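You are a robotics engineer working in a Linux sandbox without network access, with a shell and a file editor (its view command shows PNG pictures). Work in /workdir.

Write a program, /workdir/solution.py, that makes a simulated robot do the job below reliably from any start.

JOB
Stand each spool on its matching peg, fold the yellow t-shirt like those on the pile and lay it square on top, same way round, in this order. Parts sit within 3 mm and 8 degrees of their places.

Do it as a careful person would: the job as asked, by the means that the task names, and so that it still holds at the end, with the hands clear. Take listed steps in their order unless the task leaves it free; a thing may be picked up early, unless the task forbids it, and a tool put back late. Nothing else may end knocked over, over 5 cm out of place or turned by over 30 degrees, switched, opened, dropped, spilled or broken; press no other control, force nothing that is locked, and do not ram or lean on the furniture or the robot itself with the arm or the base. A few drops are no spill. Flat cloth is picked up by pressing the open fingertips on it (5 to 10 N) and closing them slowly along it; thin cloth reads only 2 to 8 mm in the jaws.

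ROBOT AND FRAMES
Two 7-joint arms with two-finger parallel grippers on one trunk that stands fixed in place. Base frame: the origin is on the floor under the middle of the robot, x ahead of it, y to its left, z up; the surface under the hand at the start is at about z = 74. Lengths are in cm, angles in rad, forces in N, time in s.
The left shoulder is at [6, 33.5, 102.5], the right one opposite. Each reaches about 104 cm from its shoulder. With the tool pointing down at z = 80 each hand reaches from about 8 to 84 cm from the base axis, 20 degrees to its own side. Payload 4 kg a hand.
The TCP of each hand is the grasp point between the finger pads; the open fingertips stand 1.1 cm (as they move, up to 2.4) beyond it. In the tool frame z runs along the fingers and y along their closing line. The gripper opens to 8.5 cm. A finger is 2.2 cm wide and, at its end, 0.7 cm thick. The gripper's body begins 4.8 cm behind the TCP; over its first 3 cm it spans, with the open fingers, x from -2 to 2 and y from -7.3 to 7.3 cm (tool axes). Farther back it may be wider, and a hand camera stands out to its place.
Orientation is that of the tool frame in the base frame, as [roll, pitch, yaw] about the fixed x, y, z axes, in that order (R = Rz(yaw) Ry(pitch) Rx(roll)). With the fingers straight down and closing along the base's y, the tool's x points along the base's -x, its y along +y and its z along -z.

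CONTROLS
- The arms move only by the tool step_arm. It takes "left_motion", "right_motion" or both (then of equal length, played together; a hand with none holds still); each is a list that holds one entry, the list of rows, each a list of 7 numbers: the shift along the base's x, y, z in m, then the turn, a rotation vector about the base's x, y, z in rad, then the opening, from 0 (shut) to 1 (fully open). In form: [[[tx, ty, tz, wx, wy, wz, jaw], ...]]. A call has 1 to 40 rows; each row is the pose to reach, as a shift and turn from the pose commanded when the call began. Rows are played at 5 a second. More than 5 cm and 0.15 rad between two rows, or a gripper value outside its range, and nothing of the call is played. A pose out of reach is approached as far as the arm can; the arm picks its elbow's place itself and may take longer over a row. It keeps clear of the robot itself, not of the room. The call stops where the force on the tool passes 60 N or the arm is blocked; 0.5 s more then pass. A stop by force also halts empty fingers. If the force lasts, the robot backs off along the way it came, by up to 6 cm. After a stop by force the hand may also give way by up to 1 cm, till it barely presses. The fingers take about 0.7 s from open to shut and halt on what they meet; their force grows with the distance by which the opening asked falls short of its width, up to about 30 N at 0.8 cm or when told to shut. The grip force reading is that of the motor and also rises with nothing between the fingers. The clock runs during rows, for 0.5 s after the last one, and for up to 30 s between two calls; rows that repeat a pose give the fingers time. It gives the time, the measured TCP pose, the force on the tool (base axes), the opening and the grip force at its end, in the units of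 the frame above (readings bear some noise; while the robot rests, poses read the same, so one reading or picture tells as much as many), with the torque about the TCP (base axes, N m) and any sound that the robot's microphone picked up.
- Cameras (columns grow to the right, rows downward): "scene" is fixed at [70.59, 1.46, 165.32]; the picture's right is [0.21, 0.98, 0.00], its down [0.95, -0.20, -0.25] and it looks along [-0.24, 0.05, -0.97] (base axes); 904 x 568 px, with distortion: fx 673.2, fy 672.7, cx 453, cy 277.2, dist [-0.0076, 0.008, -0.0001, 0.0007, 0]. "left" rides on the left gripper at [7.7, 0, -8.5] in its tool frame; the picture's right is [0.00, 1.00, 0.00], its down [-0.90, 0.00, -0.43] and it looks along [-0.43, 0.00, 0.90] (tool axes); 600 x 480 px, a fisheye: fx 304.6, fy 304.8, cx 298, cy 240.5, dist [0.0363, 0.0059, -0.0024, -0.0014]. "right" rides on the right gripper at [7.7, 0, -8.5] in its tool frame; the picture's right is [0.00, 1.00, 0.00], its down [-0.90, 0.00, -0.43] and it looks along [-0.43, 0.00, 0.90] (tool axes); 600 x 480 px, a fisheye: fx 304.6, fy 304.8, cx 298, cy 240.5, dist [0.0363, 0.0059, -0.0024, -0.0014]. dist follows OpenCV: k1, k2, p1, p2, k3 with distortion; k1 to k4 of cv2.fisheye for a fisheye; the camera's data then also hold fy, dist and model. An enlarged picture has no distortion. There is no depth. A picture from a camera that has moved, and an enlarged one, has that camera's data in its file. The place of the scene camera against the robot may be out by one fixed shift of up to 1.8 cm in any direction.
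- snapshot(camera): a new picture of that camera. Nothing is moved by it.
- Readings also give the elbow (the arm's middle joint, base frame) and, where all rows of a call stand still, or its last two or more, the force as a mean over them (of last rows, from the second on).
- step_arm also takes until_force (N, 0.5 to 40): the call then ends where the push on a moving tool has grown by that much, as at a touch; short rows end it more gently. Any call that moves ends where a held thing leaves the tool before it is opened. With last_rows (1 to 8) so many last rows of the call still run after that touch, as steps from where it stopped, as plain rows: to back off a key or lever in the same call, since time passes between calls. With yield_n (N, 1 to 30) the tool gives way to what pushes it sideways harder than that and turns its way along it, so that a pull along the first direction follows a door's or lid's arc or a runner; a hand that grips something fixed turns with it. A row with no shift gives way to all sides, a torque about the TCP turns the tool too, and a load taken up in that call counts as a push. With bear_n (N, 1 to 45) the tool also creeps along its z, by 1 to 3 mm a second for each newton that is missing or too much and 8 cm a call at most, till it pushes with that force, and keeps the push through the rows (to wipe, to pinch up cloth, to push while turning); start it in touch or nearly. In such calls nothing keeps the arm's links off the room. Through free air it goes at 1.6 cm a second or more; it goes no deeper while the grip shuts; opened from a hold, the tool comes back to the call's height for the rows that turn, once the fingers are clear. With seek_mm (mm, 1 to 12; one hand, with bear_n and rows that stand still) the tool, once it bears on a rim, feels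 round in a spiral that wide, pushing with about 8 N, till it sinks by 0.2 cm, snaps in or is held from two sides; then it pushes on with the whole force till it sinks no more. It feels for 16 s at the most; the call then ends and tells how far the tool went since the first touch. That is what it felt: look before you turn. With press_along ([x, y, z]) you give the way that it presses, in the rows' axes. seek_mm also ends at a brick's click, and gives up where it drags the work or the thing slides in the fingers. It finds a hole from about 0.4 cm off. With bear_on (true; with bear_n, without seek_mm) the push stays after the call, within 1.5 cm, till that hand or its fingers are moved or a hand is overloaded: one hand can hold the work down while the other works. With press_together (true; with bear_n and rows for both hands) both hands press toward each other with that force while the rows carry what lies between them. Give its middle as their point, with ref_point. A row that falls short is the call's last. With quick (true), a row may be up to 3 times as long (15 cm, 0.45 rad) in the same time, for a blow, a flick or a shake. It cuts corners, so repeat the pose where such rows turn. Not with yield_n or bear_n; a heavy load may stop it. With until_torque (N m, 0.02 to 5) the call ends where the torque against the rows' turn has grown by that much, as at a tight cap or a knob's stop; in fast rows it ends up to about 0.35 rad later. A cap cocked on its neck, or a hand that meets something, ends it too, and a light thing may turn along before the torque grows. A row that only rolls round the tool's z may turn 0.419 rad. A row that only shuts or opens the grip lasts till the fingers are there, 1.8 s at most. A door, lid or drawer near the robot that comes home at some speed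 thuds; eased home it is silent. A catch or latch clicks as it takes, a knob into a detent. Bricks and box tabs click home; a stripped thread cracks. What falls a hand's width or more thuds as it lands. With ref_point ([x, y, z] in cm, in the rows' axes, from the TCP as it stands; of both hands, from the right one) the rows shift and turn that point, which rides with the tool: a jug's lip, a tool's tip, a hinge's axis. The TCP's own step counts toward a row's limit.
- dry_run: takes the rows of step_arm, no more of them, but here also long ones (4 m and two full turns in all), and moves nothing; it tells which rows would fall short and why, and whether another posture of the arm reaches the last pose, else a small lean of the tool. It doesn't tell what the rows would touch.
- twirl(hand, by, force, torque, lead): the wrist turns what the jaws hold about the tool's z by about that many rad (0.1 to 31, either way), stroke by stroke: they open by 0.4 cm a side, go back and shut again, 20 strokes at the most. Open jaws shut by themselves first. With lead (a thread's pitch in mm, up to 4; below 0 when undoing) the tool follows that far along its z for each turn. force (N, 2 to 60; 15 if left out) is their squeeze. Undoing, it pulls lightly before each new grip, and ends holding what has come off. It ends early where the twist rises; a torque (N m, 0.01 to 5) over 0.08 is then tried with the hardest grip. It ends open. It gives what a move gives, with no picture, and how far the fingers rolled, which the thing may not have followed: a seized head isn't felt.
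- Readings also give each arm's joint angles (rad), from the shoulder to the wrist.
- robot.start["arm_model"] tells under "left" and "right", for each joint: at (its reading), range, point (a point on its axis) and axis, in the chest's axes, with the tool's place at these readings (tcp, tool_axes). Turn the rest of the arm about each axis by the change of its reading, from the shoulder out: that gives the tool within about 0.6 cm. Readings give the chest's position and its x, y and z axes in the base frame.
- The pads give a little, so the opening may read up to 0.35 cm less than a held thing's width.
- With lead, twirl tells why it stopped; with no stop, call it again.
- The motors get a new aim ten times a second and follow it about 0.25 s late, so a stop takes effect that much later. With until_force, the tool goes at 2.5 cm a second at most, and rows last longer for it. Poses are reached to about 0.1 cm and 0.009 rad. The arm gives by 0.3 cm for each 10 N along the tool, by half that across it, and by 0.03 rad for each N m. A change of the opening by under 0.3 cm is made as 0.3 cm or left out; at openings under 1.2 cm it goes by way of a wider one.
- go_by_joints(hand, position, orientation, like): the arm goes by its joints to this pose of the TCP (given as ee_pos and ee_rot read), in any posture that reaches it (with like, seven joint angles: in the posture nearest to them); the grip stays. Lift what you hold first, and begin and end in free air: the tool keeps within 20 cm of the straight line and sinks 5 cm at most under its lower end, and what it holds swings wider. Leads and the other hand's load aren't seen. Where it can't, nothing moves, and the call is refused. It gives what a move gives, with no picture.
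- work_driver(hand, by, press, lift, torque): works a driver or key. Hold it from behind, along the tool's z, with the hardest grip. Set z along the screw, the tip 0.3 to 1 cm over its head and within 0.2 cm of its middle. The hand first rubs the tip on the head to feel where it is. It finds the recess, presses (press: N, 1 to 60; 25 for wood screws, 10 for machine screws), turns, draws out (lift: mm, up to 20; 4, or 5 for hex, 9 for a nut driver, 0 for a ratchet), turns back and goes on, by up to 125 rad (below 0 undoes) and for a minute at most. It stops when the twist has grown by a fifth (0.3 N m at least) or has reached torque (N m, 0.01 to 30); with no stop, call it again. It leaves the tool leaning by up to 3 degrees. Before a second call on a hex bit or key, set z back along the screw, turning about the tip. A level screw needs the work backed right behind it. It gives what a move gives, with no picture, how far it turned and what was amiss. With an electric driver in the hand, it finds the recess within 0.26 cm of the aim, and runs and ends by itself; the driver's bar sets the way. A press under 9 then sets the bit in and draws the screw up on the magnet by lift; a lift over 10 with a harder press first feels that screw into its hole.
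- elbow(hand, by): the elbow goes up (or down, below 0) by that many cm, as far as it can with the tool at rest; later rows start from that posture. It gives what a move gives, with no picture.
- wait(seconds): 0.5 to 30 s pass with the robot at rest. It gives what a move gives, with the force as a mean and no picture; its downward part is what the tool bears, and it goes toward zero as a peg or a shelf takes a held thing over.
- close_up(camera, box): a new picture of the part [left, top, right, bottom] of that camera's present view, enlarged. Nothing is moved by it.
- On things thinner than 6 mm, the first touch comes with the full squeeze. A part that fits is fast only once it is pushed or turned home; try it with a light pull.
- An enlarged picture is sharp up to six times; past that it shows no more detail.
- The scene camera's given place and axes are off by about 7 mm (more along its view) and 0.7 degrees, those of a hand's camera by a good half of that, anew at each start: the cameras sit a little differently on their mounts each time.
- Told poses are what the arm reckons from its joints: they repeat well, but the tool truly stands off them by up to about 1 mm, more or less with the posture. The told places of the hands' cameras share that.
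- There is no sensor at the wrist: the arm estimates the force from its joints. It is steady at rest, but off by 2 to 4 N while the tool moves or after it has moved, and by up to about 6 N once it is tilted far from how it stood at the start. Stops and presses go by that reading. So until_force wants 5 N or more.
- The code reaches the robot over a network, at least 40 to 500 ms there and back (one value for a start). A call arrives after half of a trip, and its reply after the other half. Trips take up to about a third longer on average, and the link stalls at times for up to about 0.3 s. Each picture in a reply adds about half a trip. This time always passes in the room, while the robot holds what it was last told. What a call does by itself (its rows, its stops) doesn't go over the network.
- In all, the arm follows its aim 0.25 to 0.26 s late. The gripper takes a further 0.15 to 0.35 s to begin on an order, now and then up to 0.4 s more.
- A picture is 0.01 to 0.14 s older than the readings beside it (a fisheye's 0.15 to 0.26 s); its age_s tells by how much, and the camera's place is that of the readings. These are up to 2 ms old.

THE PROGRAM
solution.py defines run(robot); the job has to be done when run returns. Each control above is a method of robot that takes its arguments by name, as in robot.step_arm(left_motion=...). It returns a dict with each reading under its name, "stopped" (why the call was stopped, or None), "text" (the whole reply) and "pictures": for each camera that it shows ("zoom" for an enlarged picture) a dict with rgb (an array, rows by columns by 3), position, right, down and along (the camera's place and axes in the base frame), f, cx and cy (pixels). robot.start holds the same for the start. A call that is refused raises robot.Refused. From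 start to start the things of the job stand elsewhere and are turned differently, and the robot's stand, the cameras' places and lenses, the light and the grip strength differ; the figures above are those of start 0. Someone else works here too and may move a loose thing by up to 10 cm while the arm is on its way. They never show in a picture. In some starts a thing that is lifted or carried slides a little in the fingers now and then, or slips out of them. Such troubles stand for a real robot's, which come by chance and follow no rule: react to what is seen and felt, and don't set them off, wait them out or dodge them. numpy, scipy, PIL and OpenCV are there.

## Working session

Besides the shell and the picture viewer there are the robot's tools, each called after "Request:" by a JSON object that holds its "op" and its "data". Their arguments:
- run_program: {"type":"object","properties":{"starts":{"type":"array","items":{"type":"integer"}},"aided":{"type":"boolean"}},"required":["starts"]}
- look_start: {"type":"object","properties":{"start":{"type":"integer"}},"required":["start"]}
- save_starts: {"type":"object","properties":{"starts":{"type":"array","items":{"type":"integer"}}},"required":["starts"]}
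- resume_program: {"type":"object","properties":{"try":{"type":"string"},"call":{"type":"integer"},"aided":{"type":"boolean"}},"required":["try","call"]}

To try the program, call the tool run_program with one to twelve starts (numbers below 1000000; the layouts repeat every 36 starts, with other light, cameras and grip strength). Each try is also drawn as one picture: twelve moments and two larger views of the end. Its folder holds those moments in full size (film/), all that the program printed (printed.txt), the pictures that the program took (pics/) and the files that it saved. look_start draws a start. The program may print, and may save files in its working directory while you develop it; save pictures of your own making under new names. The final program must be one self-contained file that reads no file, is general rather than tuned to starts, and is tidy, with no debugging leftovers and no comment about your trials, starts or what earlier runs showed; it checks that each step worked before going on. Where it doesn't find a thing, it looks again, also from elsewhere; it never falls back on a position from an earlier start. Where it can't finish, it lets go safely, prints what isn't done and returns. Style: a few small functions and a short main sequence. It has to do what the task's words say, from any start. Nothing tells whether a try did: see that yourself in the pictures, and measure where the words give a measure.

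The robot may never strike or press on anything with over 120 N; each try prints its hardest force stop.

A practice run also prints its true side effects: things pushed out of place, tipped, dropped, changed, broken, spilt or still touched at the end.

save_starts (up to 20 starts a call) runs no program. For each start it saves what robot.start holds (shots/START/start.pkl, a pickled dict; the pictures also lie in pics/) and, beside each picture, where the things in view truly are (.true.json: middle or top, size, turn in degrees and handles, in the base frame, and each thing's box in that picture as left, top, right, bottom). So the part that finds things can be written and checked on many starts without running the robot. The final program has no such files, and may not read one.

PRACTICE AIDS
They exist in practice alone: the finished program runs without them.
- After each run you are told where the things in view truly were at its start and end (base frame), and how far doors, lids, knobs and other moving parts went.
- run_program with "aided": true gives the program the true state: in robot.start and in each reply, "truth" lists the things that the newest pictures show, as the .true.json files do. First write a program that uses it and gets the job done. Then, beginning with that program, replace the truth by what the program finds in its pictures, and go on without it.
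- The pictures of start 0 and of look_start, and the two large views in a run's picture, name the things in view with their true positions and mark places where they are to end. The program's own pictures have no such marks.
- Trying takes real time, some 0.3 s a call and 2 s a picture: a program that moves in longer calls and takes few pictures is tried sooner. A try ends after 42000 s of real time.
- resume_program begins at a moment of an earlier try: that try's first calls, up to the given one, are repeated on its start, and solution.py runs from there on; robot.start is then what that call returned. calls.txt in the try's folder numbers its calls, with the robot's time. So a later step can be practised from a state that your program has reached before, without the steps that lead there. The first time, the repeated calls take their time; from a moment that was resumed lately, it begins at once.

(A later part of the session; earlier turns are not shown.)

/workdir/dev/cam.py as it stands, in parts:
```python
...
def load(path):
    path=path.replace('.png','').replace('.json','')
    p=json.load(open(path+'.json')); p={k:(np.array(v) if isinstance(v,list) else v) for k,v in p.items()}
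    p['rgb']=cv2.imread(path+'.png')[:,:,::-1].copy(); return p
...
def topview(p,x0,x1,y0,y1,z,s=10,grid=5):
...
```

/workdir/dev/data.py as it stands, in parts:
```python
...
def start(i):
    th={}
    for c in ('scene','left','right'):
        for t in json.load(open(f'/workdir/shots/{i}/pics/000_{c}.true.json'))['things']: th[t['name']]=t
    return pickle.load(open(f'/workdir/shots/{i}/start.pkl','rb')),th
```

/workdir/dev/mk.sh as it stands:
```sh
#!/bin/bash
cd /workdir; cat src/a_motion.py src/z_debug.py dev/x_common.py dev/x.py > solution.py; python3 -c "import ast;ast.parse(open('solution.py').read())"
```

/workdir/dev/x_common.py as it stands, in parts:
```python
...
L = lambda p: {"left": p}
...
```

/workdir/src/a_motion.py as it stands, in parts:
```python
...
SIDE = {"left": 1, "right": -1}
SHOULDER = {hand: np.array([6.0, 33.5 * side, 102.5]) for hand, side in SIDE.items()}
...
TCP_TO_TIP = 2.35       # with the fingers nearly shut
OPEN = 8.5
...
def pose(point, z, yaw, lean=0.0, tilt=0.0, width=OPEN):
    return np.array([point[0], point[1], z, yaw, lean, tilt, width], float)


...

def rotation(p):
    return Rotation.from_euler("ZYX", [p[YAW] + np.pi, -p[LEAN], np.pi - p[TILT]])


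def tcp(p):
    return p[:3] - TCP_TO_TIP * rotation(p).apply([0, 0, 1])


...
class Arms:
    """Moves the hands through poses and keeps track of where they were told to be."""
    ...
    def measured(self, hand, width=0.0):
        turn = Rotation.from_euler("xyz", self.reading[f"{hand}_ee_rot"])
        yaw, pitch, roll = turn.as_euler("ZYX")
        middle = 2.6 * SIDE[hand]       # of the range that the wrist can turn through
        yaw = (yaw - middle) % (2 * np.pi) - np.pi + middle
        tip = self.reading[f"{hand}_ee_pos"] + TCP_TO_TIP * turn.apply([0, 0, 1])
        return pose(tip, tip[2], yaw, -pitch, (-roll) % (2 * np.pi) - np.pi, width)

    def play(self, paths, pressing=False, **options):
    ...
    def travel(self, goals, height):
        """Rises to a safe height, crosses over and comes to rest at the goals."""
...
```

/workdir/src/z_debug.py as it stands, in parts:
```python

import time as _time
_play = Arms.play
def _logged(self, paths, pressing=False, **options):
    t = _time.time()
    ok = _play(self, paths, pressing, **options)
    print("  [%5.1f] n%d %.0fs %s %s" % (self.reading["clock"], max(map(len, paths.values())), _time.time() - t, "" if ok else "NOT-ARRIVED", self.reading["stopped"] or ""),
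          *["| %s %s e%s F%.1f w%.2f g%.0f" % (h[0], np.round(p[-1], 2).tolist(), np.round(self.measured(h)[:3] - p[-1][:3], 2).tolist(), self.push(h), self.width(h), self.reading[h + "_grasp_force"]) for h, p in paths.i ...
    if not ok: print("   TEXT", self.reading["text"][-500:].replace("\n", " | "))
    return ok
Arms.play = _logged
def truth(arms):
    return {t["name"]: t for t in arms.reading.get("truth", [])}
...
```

```bash
cd /workdir; python3 -c "
from dev.data import start
import numpy as np
for i in range(36):
    s,t=start(i)
    print(i, s['left_ee_pos'], s['left_joint angles'], '|', s['right_ee_pos'], s['right_joint angles'])
s,t=start(3)
for h in ('left','right'):
    print([j['range'] for j in s['arm_model'][h]['joints']] if 'joints' in s['arm_model'][h] else s['arm_model'][h])
"; sed -n 3p runs/024_start39/printed.txt
```

```text
0 [42.17, 18.27, 107.44] [0.052, 0.22, -0.419, 1.538, 0.091, 1.403, 2.665] | [50.25, -20.71, 102.4] [-0.311, 0.55, -0.969, 1.433, 0.454, 1.395, 2.475]
1 [53.97, 31.92, 100.41] [-0.59, 0.695, -1.141, 1.403, 0.628, 1.436, 2.601] | [42.94, -16.59, 108.59] [-0.155, 0.307, -0.787, 1.457, 0.216, 1.463, 2.51]
2 [49.12, 23.23, 99.29] [-0.227, 0.445, -0.663, 1.566, 0.284, 1.227, 2.656] | [49.6, -22.32, 103.36] [-0.408, 0.562, -1.089, 1.445, 0.499, 1.431, 2.456]
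3 [46.61, 27.85, 107.07] [-0.56, 0.394, -1.005, 1.478, 0.333, 1.452, 2.69] | [53.73, -8.4, 98.75] [0.218, 0.635, -0.482, 1.227, 0.286, 1.344, 2.459]
4 [50.17, 20.92, 101.79] [-0.421, 0.693, -1.274, 1.449, 0.661, 1.478, 2.299] | [44.38, -11.91, 107.39] [0.168, 0.346, -0.485, 1.388, 0.159, 1.447, 2.494]
5 [42.5, 17.67, 108.33] [-0.093, 0.258, -0.641, 1.494, 0.155, 1.44, 2.587] | [47.22, -26.89, 108.32] [-0.628, 0.534, -1.304, 1.419, 0.511, 1.569, 2.506]
6 [48.94, 23.61, 104.45] [-0.497, 0.599, -1.241, 1.447, 0.565, 1.491, 2.412] | [50.82, -19.3, 102.21] [-0.241, 0.552, -0.902, 1.407, 0.431, 1.388, 2.475]
7 [47.87, 25.62, 100.76] [-0.503, 0.511, -1.045, 1.581, 0.454, 1.314, 2.536] | [51.46, -17.53, 104.67] [-0.141, 0.532, -0.806, 1.306, 0.379, 1.456, 2.505]
8 [50.38, 20.32, 104.55] [-0.089, 0.433, -0.571, 1.381, 0.232, 1.395, 2.662] | [49.51, -22.47, 105.29] [-0.415, 0.552, -1.11, 1.401, 0.49, 1.484, 2.468]
9 [47.46, 36.66, 103.5] [0.71, 0.429, 1.183, 1.6, -0.403, 1.386, -2.625] | [44.35, -12.15, 104.77] [0.066, 0.379, -0.628, 1.461, 0.223, 1.374, 2.438]
10 [50.31, 20.71, 105.12] [-0.07, 0.415, -0.522, 1.374, 0.202, 1.403, 2.693] | [43.47, -14.91, 105.65] [-0.047, 0.335, -0.693, 1.501, 0.215, 1.382, 2.484]
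11 [46.52, 28.09, 108.48] [2.37, -0.768, 1.381, 1.496, 0.766, 1.756, 2.255] | [44.75, -10.53, 108.9] [0.222, 0.363, -0.456, 1.312, 0.155, 1.501, 2.482]
12 [49.89, 21.37, 105.33] [-0.129, 0.414, -0.592, 1.386, 0.229, 1.41, 2.681] | [49.16, -23.17, 103.4] [-0.452, 0.564, -1.131, 1.466, 0.51, 1.431, 2.456]
13 [42.73, 17.0, 107.76] [-0.017, 0.262, -0.562, 1.496, 0.14, 1.424, 2.592] | [51.53, -17.32, 101.99] [-0.082, 0.522, -0.686, 1.368, 0.328, 1.365, 2.538]
14 [48.76, 24.0, 98.09] [-0.147, 0.414, -0.506, 1.611, 0.213, 1.171, 2.735] | [51.9, -15.97, 101.76] [-0.042, 0.541, -0.674, 1.344, 0.335, 1.37, 2.517]
15 [43.73, 14.19, 106.77] [-0.052, 0.353, -0.737, 1.454, 0.236, 1.426, 2.454] | [49.2, -23.18, 103.47] [-0.454, 0.564, -1.133, 1.464, 0.511, 1.435, 2.454]
16 [43.99, 13.54, 106.18] [0.105, 0.328, -0.517, 1.457, 0.162, 1.398, 2.513] | [55.12, -29.93, 99.33] [-0.501, 0.691, -1.047, 1.382, 0.595, 1.4, 2.601]
17 [43.3, 15.42, 107.31] [-0.066, 0.321, -0.703, 1.466, 0.206, 1.431, 2.499] | [49.69, -21.93, 100.89] [-0.347, 0.541, -0.96, 1.497, 0.449, 1.337, 2.492]
18 [42.74, 16.95, 107.49] [-0.019, 0.264, -0.565, 1.503, 0.141, 1.415, 2.588] | [50.58, -19.86, 99.92] [-0.246, 0.553, -0.873, 1.471, 0.429, 1.316, 2.482]
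19 [52.51, 14.07, 101.26] [-0.03, 0.59, -0.738, 1.307, 0.391, 1.386, 2.449] | [50.67, -19.72, 98.18] [-0.246, 0.578, -0.876, 1.503, 0.454, 1.276, 2.457]
20 [51.55, 35.83, 102.61] [0.489, 0.445, 0.848, 1.485, -0.335, 1.36, -2.759] | [52.22, -14.99, 103.01] [0.005, 0.538, -0.634, 1.292, 0.312, 1.408, 2.522]
21 [49.35, 22.72, 105.8] [-0.143, 0.384, -0.557, 1.403, 0.202, 1.41, 2.728] | [50.61, -19.84, 103.92] [-0.237, 0.52, -0.869, 1.377, 0.393, 1.422, 2.517]
22 [48.77, 39.45, 99.97] [0.583, 0.494, 1.121, 1.628, -0.457, 1.309, -2.532] | [52.07, -15.41, 100.97] [-0.052, 0.565, -0.714, 1.349, 0.363, 1.36, 2.485]
23 [53.17, 27.6, 101.66] [-0.543, 0.738, -1.283, 1.395, 0.703, 1.51, 2.445] | [51.29, -18.03, 98.84] [-0.173, 0.576, -0.82, 1.452, 0.428, 1.297, 2.461]
24 [51.18, 18.24, 100.5] [-0.192, 0.569, -0.855, 1.419, 0.431, 1.349, 2.461] | [48.65, -24.38, 100.22] [-0.438, 0.518, -0.993, 1.567, 0.449, 1.299, 2.524]
25 [50.42, 20.31, 102.08] [-0.14, 0.466, -0.651, 1.436, 0.284, 1.333, 2.615] | [47.57, -26.37, 108.83] [-0.592, 0.518, -1.26, 1.393, 0.492, 1.576, 2.519]
26 [50.4, 33.46, 101.54] [0.723, 0.531, 1.176, 1.555, -0.496, 1.389, -2.646] | [44.65, -10.96, 104.19] [0.134, 0.393, -0.567, 1.447, 0.213, 1.363, 2.431]
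27 [40.8, 21.01, 107.98] [-0.628, 0.478, -1.466, 1.569, 0.475, 1.525, 2.292] | [51.41, -17.68, 98.82] [-0.147, 0.571, -0.784, 1.445, 0.408, 1.292, 2.473]
28 [43.44, 14.87, 104.91] [-0.031, 0.337, -0.67, 1.518, 0.211, 1.361, 2.487] | [44.04, -13.27, 105.07] [0.019, 0.363, -0.658, 1.478, 0.223, 1.377, 2.454]
29 [55.66, 28.83, 98.52] [-0.377, 0.63, -0.817, 1.377, 0.457, 1.33, 2.691] | [44.44, -11.98, 108.41] [0.185, 0.339, -0.459, 1.363, 0.15, 1.473, 2.506]
30 [48.96, 23.61, 102.03] [-0.138, 0.384, -0.508, 1.518, 0.19, 1.288, 2.749] | [48.85, -23.95, 104.43] [-0.476, 0.539, -1.131, 1.457, 0.489, 1.449, 2.484]
31 [46.87, 27.6, 108.06] [2.391, -0.773, 1.396, 1.494, 0.773, 1.747, 2.246] | [52.54, -13.86, 98.43] [0.059, 0.571, -0.56, 1.37, 0.302, 1.281, 2.51]
32 [51.43, 17.55, 99.59] [-0.264, 0.672, -1.073, 1.421, 0.59, 1.393, 2.323] | [51.42, -32.23, 100.55] [-0.613, 0.59, -1.054, 1.492, 0.518, 1.36, 2.663]
33 [47.99, 25.47, 106.47] [-0.138, 0.316, -0.438, 1.45, 0.134, 1.405, 2.838] | [44.78, -10.19, 106.87] [0.265, 0.367, -0.394, 1.363, 0.14, 1.44, 2.489]
34 [41.7, 19.31, 107.36] [0.017, 0.202, -0.429, 1.564, 0.086, 1.395, 2.686] | [51.97, -15.79, 102.06] [-0.061, 0.55, -0.714, 1.333, 0.353, 1.384, 2.499]
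35 [54.67, 30.84, 98.92] [-0.415, 0.588, -0.784, 1.414, 0.419, 1.309, 2.749] | [49.1, -23.1, 102.45] [-0.422, 0.541, -1.054, 1.487, 0.471, 1.389, 2.487]
{'at': [-0.55955, 0.39357, -1.00601, 1.47847, 0.33266, 1.45229, 2.69043], 'range': [[-3.05433, 3.05433], [-2.19911, 2.19911], [-3.05433, 3.05433], [0.03491, 2.53073], [-3.05433, 3.05433], [-2.04204, 2.04204], [-3.05433, 3.05433]], 'point': [[6.0, 33.0, -12.84], [5.71, 33.46, 0.0], [12.21, 38.28, 19.43], [18.81, 42.01, 39.07], [37.2, 32.43, 36.79], [46.65, 27.83, 35.53], [46.63, 27.83, 18.78]], 'axis': [[0.0, 0.0, -1.0], [-0.5309, 0.8475, 0.0], [0.325, 0.2036, 0.9235], [0.3771, 0.8677, -0.324], [0.8936, -0.4328, -0.1192], [0.4359, 0.9, 0.0002], [-0.0007, 0.0006, -1.0]], 'slides': [False, False, False, False, False, False, False], 'tcp': [46.62, 27.84, 4.58], 'tool_axes': [[-1.0, -0.0002, 0.0007], [-0.0002, 1.0, 0.0006], [-0.0007, 0.0006, -1.0]]}
{'at': [0.21729, 0.63478, -0.48241, 1.22662, 0.28658, 1.34478, 2.45987], 'range': [[-3.05433, 3.05433], [-2.19911, 2.19911], [-3.05433, 3.05433], [0.03491, 2.53073], [-3.05433, 3.05433], [-2.04204, 2.04204], [-3.05433, 3.05433]], 'point': [[6.0, -33.0, -12.84], [6.12, -33.52, 0.0], [18.44, -31.46, 16.94], [30.26, -28.27, 34.06], [45.68, -14.96, 29.59], [53.69, -8.44, 27.23], [53.7, -8.41, 10.48]], 'axis': [[0.0, 0.0, 1.0], [-0.2156, 0.9765, 0.0], [-0.579, -0.1279, -0.8052], [-0.5558, 0.7844, 0.2751], [-0.7569, -0.6144, 0.2227], [-0.6303, 0.7763, -0.0004], [-0.0014, -0.0006, 1.0]], 'slides': [False, False, False, False, False, False, False], 'tcp': [53.72, -8.41, -3.72], 'tool_axes': [[-1.0, -0.0003, -0.0014], [-0.0003, 1.0, 0.0006], [0.0014, 0.0006, -1.0]]}
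   TEXT he shoulder); short by 0.2 cm and 0.105 rad) | right_ee_pos: [55.19, -49.98, 104.23] | right_ee_rot: [3.14, -0.355, -0.001] | right_force: [-0.1, 0.4, 2.1] | right_torque: [-0.02, 0.11, 0.05] | right_gripper_width: 8.52 | right_grasp_force: 0.0 | right_joint angles: [0.035, 0.316, 0.614, 1.606, -0.424, 0.998, 0.71] | right_elbow: [19.4, -33.21, 142.41] | left joints allow a turn about the tool's z of: [6.109, 0.0] | chest position: [0.01, 0.01, 102.49] | chest axes: [[1.0, 0.0, 0.0], [0.0, 1.0, 0.0], [0.0, 0.0, 1.0]]
```

```bash
cd /workdir; python3 - <<'EOF'
s=open('src/a_motion.py').read()
s=s.replace('''        middle = 2.6 * SIDE[hand]       # of the range that the wrist can turn through
        yaw = (yaw - middle) % (2 * np.pi) - np.pi + middle
        tip = self.reading[f"{hand}_ee_pos"] + TCP_TO_TIP * turn.apply([0, 0, 1])
''','''        tip = self.reading[f"{hand}_ee_pos"] + TCP_TO_TIP * turn.apply([0, 0, 1])
        yaw = nearest(yaw + np.pi, easy_yaw(hand, tip))
''')
s=s.replace('''def rotation(p):''','''def bearing(vector):
    return np.arctan2(vector[1], vector[0])


def nearest(angle, to, period=2 * np.pi):
    """The angle, give or take whole periods, that lies nearest to another."""
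    return (angle - to + period / 2) % period - period / 2 + to


def easy_yaw(hand, point):
    """The yaw at which the wrist is in the middle of its range."""
    return bearing(point[:2] - SHOULDER[hand][:2]) + np.pi * SIDE[hand]


def rotation(p):''')
open('src/a_motion.py','w').write(s)
s=open('src/z_debug.py').read()
s=s.replace('''    print("  [%5.1f] n%d''','''    if VERBOSE or not ok: print("  [%5.1f] n%d''').replace("import time as _time","import time as _time\nVERBOSE = False")
s=s.replace('''self.reading["text"][-500:].replace("\\n", " | "))''','''" | ".join(l for l in self.reading["text"].split("\\n") if not l.startswith(("left_", "right_", "chest", "clock")))[:400])''')
open('src/z_debug.py','w').write(s)
EOF
cat > dev/x.py <<'EOF'
HOME_JOINTS = [-0.2, 0.35, -0.4, 1.55, 0.15, 1.3, -0.3]
def run(robot):
    import json
    arms = Arms(robot)
    T = truth(arms)
    def snap(hand):
        arms.reading = {**arms.reading, **robot.snapshot(camera=hand)}
        T.update(truth(arms))
    for h, s in SIDE.items():
        p = pose((44, 30 * s), 102, np.pi * s)
        j0 = arms.reading[h + "_joint angles"]
        try:
            arms.reading = robot.go_by_joints(hand=h, position=tcp(p).tolist(), orientation=rotation(p).as_euler("xyz").tolist(), like=HOME_JOINTS)
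        except robot.Refused as e:
            print("REFUSED", e)
        arms.aim[h] = arms.measured(h, OPEN)
        print(h[0], np.round(j0, 1), np.round(arms.reading[h + "_joint angles"], 1), np.round(arms.aim[h][:4], 1), arms.reading["clock"])
    park = {h: pose((42, 48 * s), 102, np.pi * s, .3) for h, s in SIDE.items()}
    arms.travel({"left": pose((54, 14), 102, np.pi, .35), "right": pose((56, -50), 102, -np.pi, .35)}, 98)
    snap("left"); snap("right")
    for p in (pose((62, 16), 102, np.pi / 2, .1), pose((66, 14), 102, .2)):
        arms.travel(L(p), 98); snap("left")
    arms.travel({"left": park["left"], "right": pose((54, -20), 106, -np.pi, .4)}, 98); snap("right")
    for p in (pose((54, 2), 102, -np.pi, .35), pose((60, 0), 102, -np.pi / 2, .3), pose((62, 2), 102, 0, -.1)):
        arms.travel(R(p), 98); snap("right")
    json.dump(T, open("things.json", "w"))
EOF
cat > dev/keep.sh <<'EOF'
#!/bin/bash
# keep.sh NNN : copy the pictures of a run to data/
cd /workdir; mkdir -p data; for r in runs/$1_*; do d=data/$(basename $r); mkdir -p $d; cp $r/pics/* $r/*.json $r/printed.txt $d/ 2>/dev/null; done; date
EOF
chmod +x dev/keep.sh; dev/mk.sh; python3 - <<'EOF'
exec(open('/workdir/src/a_motion.py').read())
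class R: start={'left_ee_pos':[42.17, 18.27, 107.44],'left_ee_rot':[3.141,0,-3.141],'left_grasp_force':0,'left_gripper_width':8.5,'right_ee_pos':[50,-20,102],'right_ee_rot':[3.14,-.355,0],'right_grasp_force':0,'right_gripper_width':8.5}
print(Arms(R).aim)
EOF
```

```text
{'left': array([ 4.21699992e+01,  1.82713927e+01,  1.05090000e+02,  5.92653590e-04,
       -0.00000000e+00,  5.92653590e-04,  8.50000000e+00]), 'right': array([ 5.08168363e+01, -2.00037427e+01,  9.97965335e+01, -3.14159265e+00,
        3.55000000e-01,  1.59265359e-03,  8.50000000e+00])}
```

Request:
{"op": "run_program", "data": {"starts": [9,11,20,22,26,31,39,12,13,14,16,17], "aided": true}}

```text
start 9: the program ran to its end; ended at 41 s after 17 calls; force stops 0; side effects: none; picture: runs/025_start9/film.png
truly, at the start (base frame, cm): red spool middle [60.2, 20.0, 76.0], turned -47.0 degrees; white spool middle [67.5, 16.1, 76.0], turned -125.0 degrees; blue spool middle [52.6, 21.6, 76.0], turned -113.0 degrees; orange spool middle [70.3, 21.6, 76.0], turned 89.0 degrees; green spool middle [48.2, 15.5, 76.0], turned 17.0 degrees; yellow t-shirt middle [67.5, -10.0, 74.2], its own corners (two of the hem, then the upper outer ends) [[47.0, -25.1, 74.2], [47.0, 5.1, 74.3], [77.6, 13.0, 74.3], [77.6, -33.0, 74.3]], the middle of its top edge [85.5, -10.0, 74.2], 100% lying open; spool holder middle [64.0, 29.5, 76.3], turned 0.0 degrees
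truly, at the end (base frame, cm): red spool middle [60.2, 20.0, 76.0], turned -47.0 degrees; white spool middle [67.5, 16.1, 76.0], turned -125.0 degrees; blue spool middle [52.6, 21.6, 76.0], turned -113.0 degrees; orange spool middle [70.3, 21.6, 76.0], turned 89.0 degrees; green spool middle [48.2, 15.5, 76.0], turned 17.0 degrees; yellow t-shirt middle [67.5, -10.0, 74.2], its own corners (two of the hem, then the upper outer ends) [[47.0, -25.1, 74.2], [47.0, 5.1, 74.3], [77.6, 13.0, 74.3], [77.6, -33.0, 74.3]], the middle of its top edge [85.5, -10.0, 74.2], 100% lying open; spool holder middle [64.0, 29.5, 76.3], turned 0.0 degrees
l [ 0.7  0.4  1.2  1.6 -0.4  1.4 -2.6] [-0.3  0.2 -0.4  1.6  0.1  1.3 -0.2] [ 43.9  30.  102.1   3.1] 7.8
r [ 0.1  0.4 -0.6  1.5  0.2  1.4  2.4] [-0.3  0.2 -0.4  1.6  0.1  1.3 -0.2] [ 44.  -29.9 102.   -3.1] 16.1

start 11: the program ran to its end; ended at 41 s after 17 calls; force stops 0; side effects: none; picture: runs/025_start11/film.png
truly, at the start (base frame, cm): red spool middle [59.6, 8.4, 76.0], turned -129.0 degrees; white spool middle [52.5, 11.4, 76.0], turned 85.0 degrees; blue spool middle [52.9, 32.5, 76.0], turned 166.0 degrees; orange spool middle [82.9, 4.6, 76.0], turned 10.0 degrees; green spool middle [67.4, 11.4, 76.0], turned -59.0 degrees; yellow t-shirt middle [67.5, -15.0, 74.2], its own corners (two of the hem, then the upper outer ends) [[47.0, -30.1, 74.2], [47.0, 0.1, 74.3], [77.6, 8.0, 74.3], [77.6, -38.0, 74.3]], the middle of its top edge [85.5, -15.0, 74.2], 100% lying open; spool holder middle [64.0, 24.5, 76.3], turned 0.0 degrees
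truly, at the end (base frame, cm): red spool middle [59.6, 8.4, 76.0], turned -129.0 degrees; white spool middle [52.5, 11.4, 76.0], turned 85.0 degrees; blue spool middle [52.9, 32.5, 76.0], turned 166.0 degrees; orange spool middle [82.9, 4.6, 76.0], turned 10.0 degrees; green spool middle [67.4, 11.4, 76.0], turned -59.0 degrees; yellow t-shirt middle [67.5, -15.0, 74.2], its own corners (two of the hem, then the upper outer ends) [[47.0, -30.1, 74.2], [47.0, 0.1, 74.3], [77.6, 8.0, 74.3], [77.6, -38.0, 74.3]], the middle of its top edge [85.5, -15.0, 74.2], 100% lying open; spool holder middle [64.0, 24.5, 76.3], turned 0.0 degrees
l [ 2.4 -0.8  1.4  1.5  0.8  1.8  2.3] [-0.3  0.2 -0.4  1.6  0.1  1.3 -0.2] [ 44.   30.  102.    3.1] 7.8
r [ 0.2  0.4 -0.5  1.3  0.2  1.5  2.5] [-0.3  0.2 -0.4  1.6  0.1  1.3 -0.2] [ 44.  -30.  101.9  -3.1] 16.2

start 20: the program ran to its end; ended at 44 s after 17 calls; force stops 0; side effects: none; picture: runs/025_start20/film.png
truly, at the start (base frame, cm): red spool middle [57.6, 7.5, 76.0], turned -96.0 degrees; white spool middle [51.3, 10.5, 76.0], turned -168.0 degrees; blue spool middle [52.0, 16.4, 76.0], turned -148.0 degrees; orange spool middle [71.3, 17.5, 76.0], turned -110.0 degrees; green spool middle [51.5, 5.7, 76.0], turned -86.0 degrees; yellow t-shirt middle [67.5, -15.0, 74.2], its own corners (two of the hem, then the upper outer ends) [[47.0, -30.0, 74.2], [47.0, 0.1, 74.3], [77.6, 8.1, 74.3], [77.6, -38.0, 74.3]], the middle of its top edge [85.5, -15.0, 74.2], 100% lying open; spool holder middle [64.0, 24.5, 76.3], turned 0.0 degrees
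truly, at the end (base frame, cm): red spool middle [57.6, 7.5, 76.0], turned -96.0 degrees; white spool middle [51.3, 10.5, 76.0], turned -168.0 degrees; blue spool middle [52.0, 16.4, 76.0], turned -148.0 degrees; orange spool middle [71.3, 17.5, 76.0], turned -110.0 degrees; green spool middle [51.5, 5.7, 76.0], turned -86.0 degrees; yellow t-shirt middle [67.5, -15.0, 74.2], its own corners (two of the hem, then the upper outer ends) [[47.0, -30.0, 74.2], [47.0, 0.1, 74.3], [77.6, 8.1, 74.3], [77.6, -38.0, 74.3]], the middle of its top edge [85.5, -15.0, 74.2], 100% lying open; spool holder middle [64.0, 24.5, 76.3], turned 0.0 degrees
l [ 0.5  0.4  0.8  1.5 -0.3  1.4 -2.8] [-0.3  0.2 -0.4  1.6  0.1  1.3 -0.2] [ 44.   30.  102.    3.1] 8.2
r [ 0.   0.5 -0.6  1.3  0.3  1.4  2.5] [-0.3  0.2 -0.4  1.6  0.1  1.3 -0.2] [ 44.  -30.  102.   -3.1] 16.8

start 22: the program ran to its end; ended at 44 s after 17 calls; force stops 0; side effects: none; picture: runs/025_start22/film.png
truly, at the start (base frame, cm): red spool middle [69.4, 14.3, 76.0], turned -85.0 degrees; white spool middle [57.1, 18.8, 76.0], turned -92.0 degrees; blue spool middle [60.9, 13.9, 76.0], turned 75.0 degrees; orange spool middle [50.5, 17.9, 76.0], turned -147.0 degrees; green spool middle [65.1, 19.5, 76.0], turned 75.0 degrees; yellow t-shirt middle [67.5, -10.0, 74.2], its own corners (two of the hem, then the upper outer ends) [[47.0, -25.0, 74.2], [47.0, 5.1, 74.3], [77.6, 13.1, 74.3], [77.6, -33.0, 74.3]], the middle of its top edge [85.5, -10.0, 74.2], 100% lying open; spool holder middle [64.0, 29.5, 76.3], turned 0.0 degrees; folded green t-shirt middle [58.6, -46.5, 77.0], turned -78.0 degrees; folded blue t-shirt middle [59.0, -45.5, 75.0], turned -80.0 degrees
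truly, at the end (base frame, cm): red spool middle [69.4, 14.3, 76.0], turned -85.0 degrees; white spool middle [57.1, 18.8, 76.0], turned -92.0 degrees; blue spool middle [60.9, 13.9, 76.0], turned 75.0 degrees; orange spool middle [50.5, 17.9, 76.0], turned -147.0 degrees; green spool middle [65.1, 19.5, 76.0], turned 75.0 degrees; yellow t-shirt middle [67.5, -10.0, 74.2], its own corners (two of the hem, then the upper outer ends) [[47.0, -25.0, 74.2], [47.0, 5.1, 74.3], [77.6, 13.1, 74.3], [77.6, -33.0, 74.3]], the middle of its top edge [85.5, -10.0, 74.2], 100% lying open; spool holder middle [64.0, 29.5, 76.3], turned 0.0 degrees
l [ 0.6  0.5  1.1  1.6 -0.5  1.3 -2.5] [-0.3  0.2 -0.4  1.6  0.1  1.3 -0.2] [ 44.   30.  102.    3.1] 7.6
r [-0.1  0.6 -0.7  1.3  0.4  1.4  2.5] [-0.3  0.2 -0.4  1.6  0.1  1.3 -0.2] [ 44.  -30.  102.   -3.1] 16.2

start 26: the program ran to its end; ended at 47 s after 17 calls; force stops 0; side effects: none; picture: runs/025_start26/film.png
truly, at the start (base frame, cm): red spool middle [46.8, 23.7, 76.0], turned -30.0 degrees; white spool middle [69.4, 12.9, 76.0], turned -43.0 degrees; blue spool middle [50.2, 16.5, 76.0], turned -47.0 degrees; orange spool middle [52.3, 7.7, 76.0], turned -7.0 degrees; green spool middle [57.8, 13.6, 76.0], turned -11.0 degrees; yellow t-shirt middle [67.5, -15.0, 74.2], its own corners (two of the hem, then the upper outer ends) [[47.0, -30.1, 74.2], [47.0, 0.1, 74.3], [77.6, 8.0, 74.3], [77.6, -38.0, 74.3]], the middle of its top edge [85.5, -15.0, 74.2], 100% lying open; spool holder middle [64.0, 24.5, 76.3], turned 0.0 degrees
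truly, at the end (base frame, cm): red spool middle [46.8, 23.7, 76.0], turned -30.0 degrees; white spool middle [69.4, 12.9, 76.0], turned -43.0 degrees; blue spool middle [50.2, 16.5, 76.0], turned -47.0 degrees; orange spool middle [52.3, 7.7, 76.0], turned -7.0 degrees; green spool middle [57.8, 13.6, 76.0], turned -11.0 degrees; yellow t-shirt middle [67.5, -15.0, 74.2], its own corners (two of the hem, then the upper outer ends) [[47.0, -30.1, 74.2], [47.0, 0.1, 74.3], [77.6, 8.0, 74.3], [77.6, -38.0, 74.3]], the middle of its top edge [85.5, -15.0, 74.2], 100% lying open; spool holder middle [64.0, 24.5, 76.3], turned 0.0 degrees
l [ 0.7  0.5  1.2  1.6 -0.5  1.4 -2.6] [-0.3  0.2 -0.4  1.6  0.1  1.3 -0.2] [ 44.   30.  102.    3.1] 8.0
r [ 0.1  0.4 -0.6  1.4  0.2  1.4  2.4] [-0.3  0.2 -0.4  1.6  0.1  1.3 -0.2] [ 44.  -30.  102.   -3.1] 16.6

start 31: the program ran to its end; ended at 46 s after 17 calls; force stops 0; side effects: none; picture: runs/025_start31/film.png
truly, at the start (base frame, cm): red spool middle [57.5, 8.1, 76.0], turned 87.0 degrees; white spool middle [46.5, 16.5, 76.0], turned 20.0 degrees; blue spool middle [58.7, 0.3, 76.0], turned -17.0 degrees; orange spool middle [51.7, 5.6, 76.0], turned 171.0 degrees; green spool middle [68.1, 10.5, 76.0], turned 39.0 degrees; yellow t-shirt middle [67.5, -20.0, 74.2], its own corners (two of the hem, then the upper outer ends) [[47.0, -35.1, 74.2], [47.0, -4.9, 74.3], [77.6, 3.0, 74.3], [77.6, -43.0, 74.3]], the middle of its top edge [85.5, -20.0, 74.2], 100% lying open; spool holder middle [64.0, 19.5, 76.3], turned 0.0 degrees
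truly, at the end (base frame, cm): red spool middle [57.5, 8.1, 76.0], turned 87.0 degrees; white spool middle [46.5, 16.5, 76.0], turned 20.0 degrees; blue spool middle [58.7, 0.3, 76.0], turned -17.0 degrees; orange spool middle [51.7, 5.6, 76.0], turned 171.0 degrees; green spool middle [68.1, 10.5, 76.0], turned 39.0 degrees; yellow t-shirt middle [67.5, -20.0, 74.2], its own corners (two of the hem, then the upper outer ends) [[47.0, -35.1, 74.2], [47.0, -4.9, 74.3], [77.6, 3.0, 74.3], [77.6, -43.0, 74.3]], the middle of its top edge [85.5, -20.0, 74.2], 100% lying open; spool holder middle [64.0, 19.5, 76.3], turned 0.0 degrees
l [ 2.4 -0.8  1.4  1.5  0.8  1.7  2.2] [-0.3  0.2 -0.4  1.6  0.1  1.3 -0.2] [ 44.   30.  102.    3.1] 7.9
r [ 0.1  0.6 -0.6  1.4  0.3  1.3  2.5] [-0.3  0.2 -0.5  1.6  0.1  1.3 -0.2] [ 44.  -30.  102.   -3.1] 16.7

start 39: the program ran to its end; ended at 44 s after 17 calls; force stops 0; side effects: none; picture: runs/025_start39/film.png
truly, at the start (base frame, cm): red spool middle [48.7, 11.1, 76.0], turned 89.0 degrees; white spool middle [63.2, 12.6, 76.0], turned -136.0 degrees; blue spool middle [47.9, 25.4, 76.0], turned -175.0 degrees; orange spool middle [57.4, 13.7, 76.0], turned -24.0 degrees; green spool middle [73.1, 19.6, 76.0], turned -38.0 degrees; yellow t-shirt middle [67.5, -10.0, 74.2], its own corners (two of the hem, then the upper outer ends) [[47.0, -25.1, 74.2], [47.0, 5.1, 74.3], [77.6, 13.0, 74.3], [77.6, -33.0, 74.3]], the middle of its top edge [85.5, -10.0, 74.2], 100% lying open; spool holder middle [64.0, 29.5, 76.3], turned 0.0 degrees
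truly, at the end (base frame, cm): red spool middle [48.7, 11.1, 76.0], turned 89.0 degrees; white spool middle [63.2, 12.6, 76.0], turned -136.0 degrees; blue spool middle [47.9, 25.4, 76.0], turned -175.0 degrees; orange spool middle [57.4, 13.7, 76.0], turned -24.0 degrees; green spool middle [73.1, 19.6, 76.0], turned -38.0 degrees; yellow t-shirt middle [67.5, -10.0, 74.2], its own corners (two of the hem, then the upper outer ends) [[47.0, -25.1, 74.2], [47.0, 5.1, 74.3], [77.6, 13.0, 74.3], [77.6, -33.0, 74.3]], the middle of its top edge [85.5, -10.0, 74.2], 100% lying open; spool holder middle [64.0, 29.5, 76.3], turned 0.0 degrees
l [ 0.4  0.4  0.8  1.5 -0.3  1.4 -2.7] [-0.3  0.2 -0.4  1.6  0.1  1.3 -0.2] [ 44.   30.  102.    3.1] 8.2
r [ 0.6  0.3 -0.2  1.6  0.1  1.3  2.4] [-0.3  0.2 -0.5  1.6  0.1  1.3 -0.2] [ 44.  -30.  102.   -3.1] 16.3

start 12: the program ran to its end; ended at 45 s after 17 calls; force stops 0; side effects: none; picture: runs/025_start12/film.png
truly, at the start (base frame, cm): red spool middle [46.4, 20.3, 76.0], turned 172.0 degrees; white spool middle [57.9, 1.4, 76.0], turned 90.0 degrees; blue spool middle [66.2, 0.6, 76.0], turned 104.0 degrees; orange spool middle [51.4, 0.3, 76.0], turned 6.0 degrees; green spool middle [65.3, 8.7, 76.0], turned -45.0 degrees; yellow t-shirt middle [67.5, -20.0, 74.2], its own corners (two of the hem, then the upper outer ends) [[47.0, -35.0, 74.2], [47.0, -4.9, 74.3], [77.6, 3.1, 74.3], [77.6, -43.0, 74.3]], the middle of its top edge [85.5, -20.0, 74.2], 100% lying open; spool holder middle [64.0, 19.5, 76.3], turned 0.0 degrees
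truly, at the end (base frame, cm): red spool middle [46.4, 20.3, 76.0], turned 172.0 degrees; white spool middle [57.9, 1.4, 76.0], turned 90.0 degrees; blue spool middle [66.2, 0.6, 76.0], turned 104.0 degrees; orange spool middle [51.4, 0.3, 76.0], turned 6.0 degrees; green spool middle [65.3, 8.7, 76.0], turned -45.0 degrees; yellow t-shirt middle [67.5, -20.0, 74.2], its own corners (two of the hem, then the upper outer ends) [[47.0, -35.0, 74.2], [47.0, -4.9, 74.3], [77.6, 3.1, 74.3], [77.6, -43.0, 74.3]], the middle of its top edge [85.5, -20.0, 74.2], 100% lying open; spool holder middle [64.0, 19.5, 76.3], turned 0.0 degrees
l [-0.1  0.4 -0.6  1.4  0.2  1.4  2.7] [-0.3  0.2 -0.4  1.6  0.1  1.3 -0.2] [ 44.   30.  102.    3.1] 9.0
r [-0.5  0.6 -1.1  1.5  0.5  1.4  2.5] [-0.3  0.2 -0.4  1.6  0.1  1.3 -0.2] [ 44.  -30.  102.1  -3.1] 17.4

start 13: the program ran to its end; ended at 47 s after 17 calls; force stops 0; side effects: none; picture: runs/025_start13/film.png
truly, at the start (base frame, cm): red spool middle [71.8, 12.8, 76.0], turned 162.0 degrees; white spool middle [48.0, 7.2, 76.0], turned -80.0 degrees; blue spool middle [55.8, 2.5, 76.0], turned -124.0 degrees; orange spool middle [73.8, 5.5, 76.0], turned -177.0 degrees; green spool middle [61.9, 0.1, 76.0], turned 66.0 degrees; yellow t-shirt middle [67.5, -20.0, 74.2], its own corners (two of the hem, then the upper outer ends) [[47.0, -35.1, 74.2], [47.0, -4.9, 74.3], [77.6, 3.0, 74.3], [77.6, -43.0, 74.3]], the middle of its top edge [85.5, -20.0, 74.2], 100% lying open; spool holder middle [64.0, 19.5, 76.3], turned 0.0 degrees
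truly, at the end (base frame, cm): red spool middle [71.8, 12.8, 76.0], turned 162.0 degrees; white spool middle [48.0, 7.2, 76.0], turned -80.0 degrees; blue spool middle [55.8, 2.5, 76.0], turned -124.0 degrees; orange spool middle [73.8, 5.5, 76.0], turned -177.0 degrees; green spool middle [61.9, 0.1, 76.0], turned 66.0 degrees; yellow t-shirt middle [67.5, -20.0, 74.2], its own corners (two of the hem, then the upper outer ends) [[47.0, -35.1, 74.2], [47.0, -4.9, 74.3], [77.6, 3.0, 74.3], [77.6, -43.0, 74.3]], the middle of its top edge [85.5, -20.0, 74.2], 100% lying open; spool holder middle [64.0, 19.5, 76.3], turned 0.0 degrees
l [-0.   0.3 -0.6  1.5  0.1  1.4  2.6] [-0.3  0.2 -0.4  1.6  0.1  1.3 -0.2] [ 44.   30.  102.    3.1] 8.8
r [-0.1  0.5 -0.7  1.4  0.3  1.4  2.5] [-0.3  0.2 -0.4  1.6  0.1  1.3 -0.2] [ 44.  -29.9 102.   -3.1] 17.6

start 14: the program ran to its end; ended at 44 s after 17 calls; force stops 0; side effects: none; picture: runs/025_start14/film.png
truly, at the start (base frame, cm): red spool middle [77.5, 8.5, 76.0], turned -117.0 degrees; white spool middle [62.5, -1.6, 76.0], turned 89.0 degrees; blue spool middle [47.7, 16.6, 76.0], turned 66.0 degrees; orange spool middle [71.8, 10.1, 76.0], turned 166.0 degrees; green spool middle [63.8, 9.8, 76.0], turned 59.0 degrees; yellow t-shirt middle [67.5, -20.0, 74.2], its own corners (two of the hem, then the upper outer ends) [[47.0, -35.0, 74.2], [47.0, -4.9, 74.3], [77.6, 3.1, 74.3], [77.6, -43.0, 74.3]], the middle of its top edge [85.5, -20.0, 74.2], 100% lying open; spool holder middle [64.0, 19.5, 76.3], turned 0.0 degrees
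truly, at the end (base frame, cm): red spool middle [77.5, 8.5, 76.0], turned -117.0 degrees; white spool middle [62.5, -1.6, 76.0], turned 89.0 degrees; blue spool middle [47.7, 16.6, 76.0], turned 66.0 degrees; orange spool middle [71.8, 10.1, 76.0], turned 166.0 degrees; green spool middle [63.8, 9.8, 76.0], turned 59.0 degrees; yellow t-shirt middle [67.5, -20.0, 74.2], its own corners (two of the hem, then the upper outer ends) [[47.0, -35.0, 74.2], [47.0, -4.9, 74.3], [77.6, 3.1, 74.3], [77.6, -43.0, 74.3]], the middle of its top edge [85.5, -20.0, 74.2], 100% lying open; spool holder middle [64.0, 19.5, 76.3], turned 0.0 degrees
l [-0.1  0.4 -0.5  1.6  0.2  1.2  2.7] [-0.3  0.2 -0.4  1.7  0.1  1.3 -0.2] [ 44.   30.  102.    3.1] 9.2
r [-0.   0.5 -0.7  1.3  0.3  1.4  2.5] [-0.3  0.2 -0.4  1.6  0.1  1.3 -0.2] [ 44.  -30.  102.   -3.1] 17.8

start 16: the program ran to its end; ended at 45 s after 17 calls; force stops 0; side effects: none; picture: runs/025_start16/film.png
truly, at the start (base frame, cm): red spool middle [58.9, -0.2, 76.0], turned 175.0 degrees; white spool middle [55.8, 21.1, 76.0], turned -115.0 degrees; blue spool middle [66.7, -3.3, 76.0], turned 83.0 degrees; orange spool middle [80.5, 4.2, 76.0], turned -61.0 degrees; green spool middle [70.4, 7.2, 76.0], turned -107.0 degrees; yellow t-shirt middle [72.5, -25.0, 74.2], its own corners (two of the hem, then the upper outer ends) [[52.0, -40.0, 74.2], [52.0, -9.9, 74.3], [82.6, -1.9, 74.3], [82.6, -48.0, 74.3]], the middle of its top edge [90.5, -25.0, 74.2], 100% lying open; spool holder middle [69.0, 14.5, 76.3], turned 0.0 degrees; folded green t-shirt middle [67.6, -62.8, 77.0], turned -96.0 degrees; folded blue t-shirt middle [68.1, -62.4, 75.0], turned -99.0 degrees
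truly, at the end (base frame, cm): red spool middle [58.9, -0.2, 76.0], turned 175.0 degrees; white spool middle [55.8, 21.1, 76.0], turned -115.0 degrees; blue spool middle [66.7, -3.3, 76.0], turned 83.0 degrees; orange spool middle [80.5, 4.2, 76.0], turned -61.0 degrees; green spool middle [70.4, 7.2, 76.0], turned -107.0 degrees; yellow t-shirt middle [72.5, -25.0, 74.2], its own corners (two of the hem, then the upper outer ends) [[52.0, -40.0, 74.2], [52.0, -9.9, 74.3], [82.6, -1.9, 74.3], [82.6, -48.0, 74.3]], the middle of its top edge [90.5, -25.0, 74.2], 100% lying open; spool holder middle [69.0, 14.5, 76.3], turned 0.0 degrees
l [ 0.1  0.3 -0.5  1.5  0.2  1.4  2.5] [-0.3  0.2 -0.4  1.6  0.1  1.3 -0.2] [ 44.   30.  102.    3.1] 8.6
r [-0.5  0.7 -1.   1.4  0.6  1.4  2.6] [-0.3  0.2 -0.4  1.6  0.1  1.3 -0.2] [ 44.  -30.  102.   -3.1] 17.5

start 17: the program ran to its end; ended at 48 s after 17 calls; force stops 0; side effects: none; picture: runs/025_start17/film.png
truly, at the start (base frame, cm): red spool middle [65.4, 0.5, 76.0], turned 113.0 degrees; white spool middle [63.3, -7.8, 76.0], turned -84.0 degrees; blue spool middle [73.0, 3.7, 76.0], turned -109.0 degrees; orange spool middle [52.4, 5.8, 76.0], turned 133.0 degrees; green spool middle [48.6, 20.3, 76.0], turned 147.0 degrees; yellow t-shirt middle [67.5, -25.0, 74.2], its own corners (two of the hem, then the upper outer ends) [[47.0, -40.0, 74.2], [47.0, -9.9, 74.3], [77.6, -1.9, 74.3], [77.6, -48.0, 74.3]], the middle of its top edge [85.5, -25.0, 74.2], 100% lying open; spool holder middle [64.0, 14.5, 76.3], turned 0.0 degrees
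truly, at the end (base frame, cm): red spool middle [65.4, 0.5, 76.0], turned 113.0 degrees; white spool middle [63.3, -7.8, 76.0], turned -84.0 degrees; blue spool middle [73.0, 3.7, 76.0], turned -109.0 degrees; orange spool middle [52.4, 5.8, 76.0], turned 133.0 degrees; green spool middle [48.6, 20.3, 76.0], turned 147.0 degrees; yellow t-shirt middle [67.5, -25.0, 74.2], its own corners (two of the hem, then the upper outer ends) [[47.0, -40.0, 74.2], [47.0, -9.9, 74.3], [77.6, -1.9, 74.3], [77.6, -48.0, 74.3]], the middle of its top edge [85.5, -25.0, 74.2], 100% lying open; spool holder middle [64.0, 14.5, 76.3], turned 0.0 degrees
l [-0.1  0.3 -0.7  1.5  0.2  1.4  2.5] [-0.3  0.2 -0.4  1.6  0.1  1.3 -0.2] [ 44.   30.  102.    3.1] 8.6
r [-0.3  0.5 -1.   1.5  0.4  1.3  2.5] [-0.3  0.2 -0.4  1.6  0.1  1.3 -0.2] [ 44.  -30.  102.   -3.1] 17.3
```

```bash
cd /workdir; dev/keep.sh 025; ls data; ls data/025_start9
```

```text
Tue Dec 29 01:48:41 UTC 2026
025_start11
025_start12
025_start13
025_start14
025_start16
025_start17
025_start20
025_start22
025_start26
025_start31
025_start39
025_start9
000_left.json
000_left.png
000_right.json
000_right.png
000_scene.json
000_scene.png
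006_left.json
006_left.png
007_right.json
007_right.png
010_left.json
010_left.png
012_left.json
012_left.png
015_right.json
015_right.png
017_right.json
017_right.png
020_right.json
020_right.png
022_right.json
022_right.png
printed.txt
things.json
```

```bash
cd /workdir; cat > dev/sv.py <<'EOF'
import glob, json, numpy as np, cv2
from dev.cam import load
NAMES = ["red","white","blue","orange","green"]
def runs(pat="025_*"):
    for d in sorted(glob.glob("/workdir/data/"+pat)):
        T=json.load(open(d+"/things.json"))
        P={h:[load(f) for f in sorted(glob.glob(d+f"/*_{h}.png"))[1:]] for h in ("left","right")}
        yield d.split("_")[-1],T,P
EOF
python3 - <<'EOF'
from dev.sv import *
from dev.cam import topview
ims=[]
for n,T,P in list(runs()):
    H=T["spool holder"]["centre"]
    ims.append(topview(P["left"][0],44,88,-10,34,76,s=7,grid=0))
cv2.imwrite("dev/o.jpg",np.vstack([np.hstack(ims[:6]),np.hstack(ims[6:])]))
for n,T,P in runs():
    t=T.get("folded green t-shirt"); print(n, T["yellow t-shirt"]["centre"][:2], t and (t["centre"], t["yaw"], t["size"]), T.get("folded blue t-shirt",{}).get("centre"), [k for k in T if "spool" not in k and "shirt" not in k])
EOF
```

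```text
start11 [67.5, -15.0] ([67.3, -52.5, 77.0], -77.0, [18.0, 19.9, 2.0]) [67.7, -51.6, 75.0] []
start12 [67.5, -20.0] ([68.5, -57.7, 77.0], -52.0, [18.0, 19.9, 2.0]) [68.4, -57.5, 75.0] []
start13 [67.5, -20.0] ([70.3, -56.8, 77.0], -54.0, [18.0, 19.9, 2.0]) [70.3, -56.5, 75.0] []
start14 [67.5, -20.0] ([65.3, -56.7, 77.0], -98.0, [18.0, 19.9, 2.0]) [65.8, -56.3, 75.0] []
start16 [72.5, -25.0] ([67.6, -62.8, 77.0], -96.0, [18.0, 19.9, 2.0]) [68.1, -62.4, 75.0] []
start17 [67.5, -25.0] ([64.3, -61.7, 77.0], -89.0, [18.0, 19.9, 2.0]) [65.0, -61.2, 75.0] []
start20 [67.5, -15.0] ([60.1, -53.6, 77.0], -74.0, [18.0, 19.9, 2.0]) [60.4, -52.6, 75.0] []
start22 [67.5, -10.0] ([58.6, -46.5, 77.0], -78.0, [18.0, 19.9, 2.0]) [59.0, -45.5, 75.0] []
start26 [67.5, -15.0] ([58.1, -53.1, 77.0], -87.0, [18.0, 19.9, 2.0]) [58.7, -52.5, 75.0] []
start31 [67.5, -20.0] ([67.5, -59.2, 77.0], -64.0, [18.0, 19.9, 2.0]) [67.7, -58.3, 75.0] []
start39 [67.5, -10.0] ([59.3, -45.4, 77.0], -105.0, [18.0, 19.9, 2.0]) [59.7, -45.1, 75.0] []
start9 [67.5, -10.0] ([57.7, -45.1, 77.0], -97.0, [18.0, 19.9, 2.0]) [58.2, -44.7, 75.0] []
```

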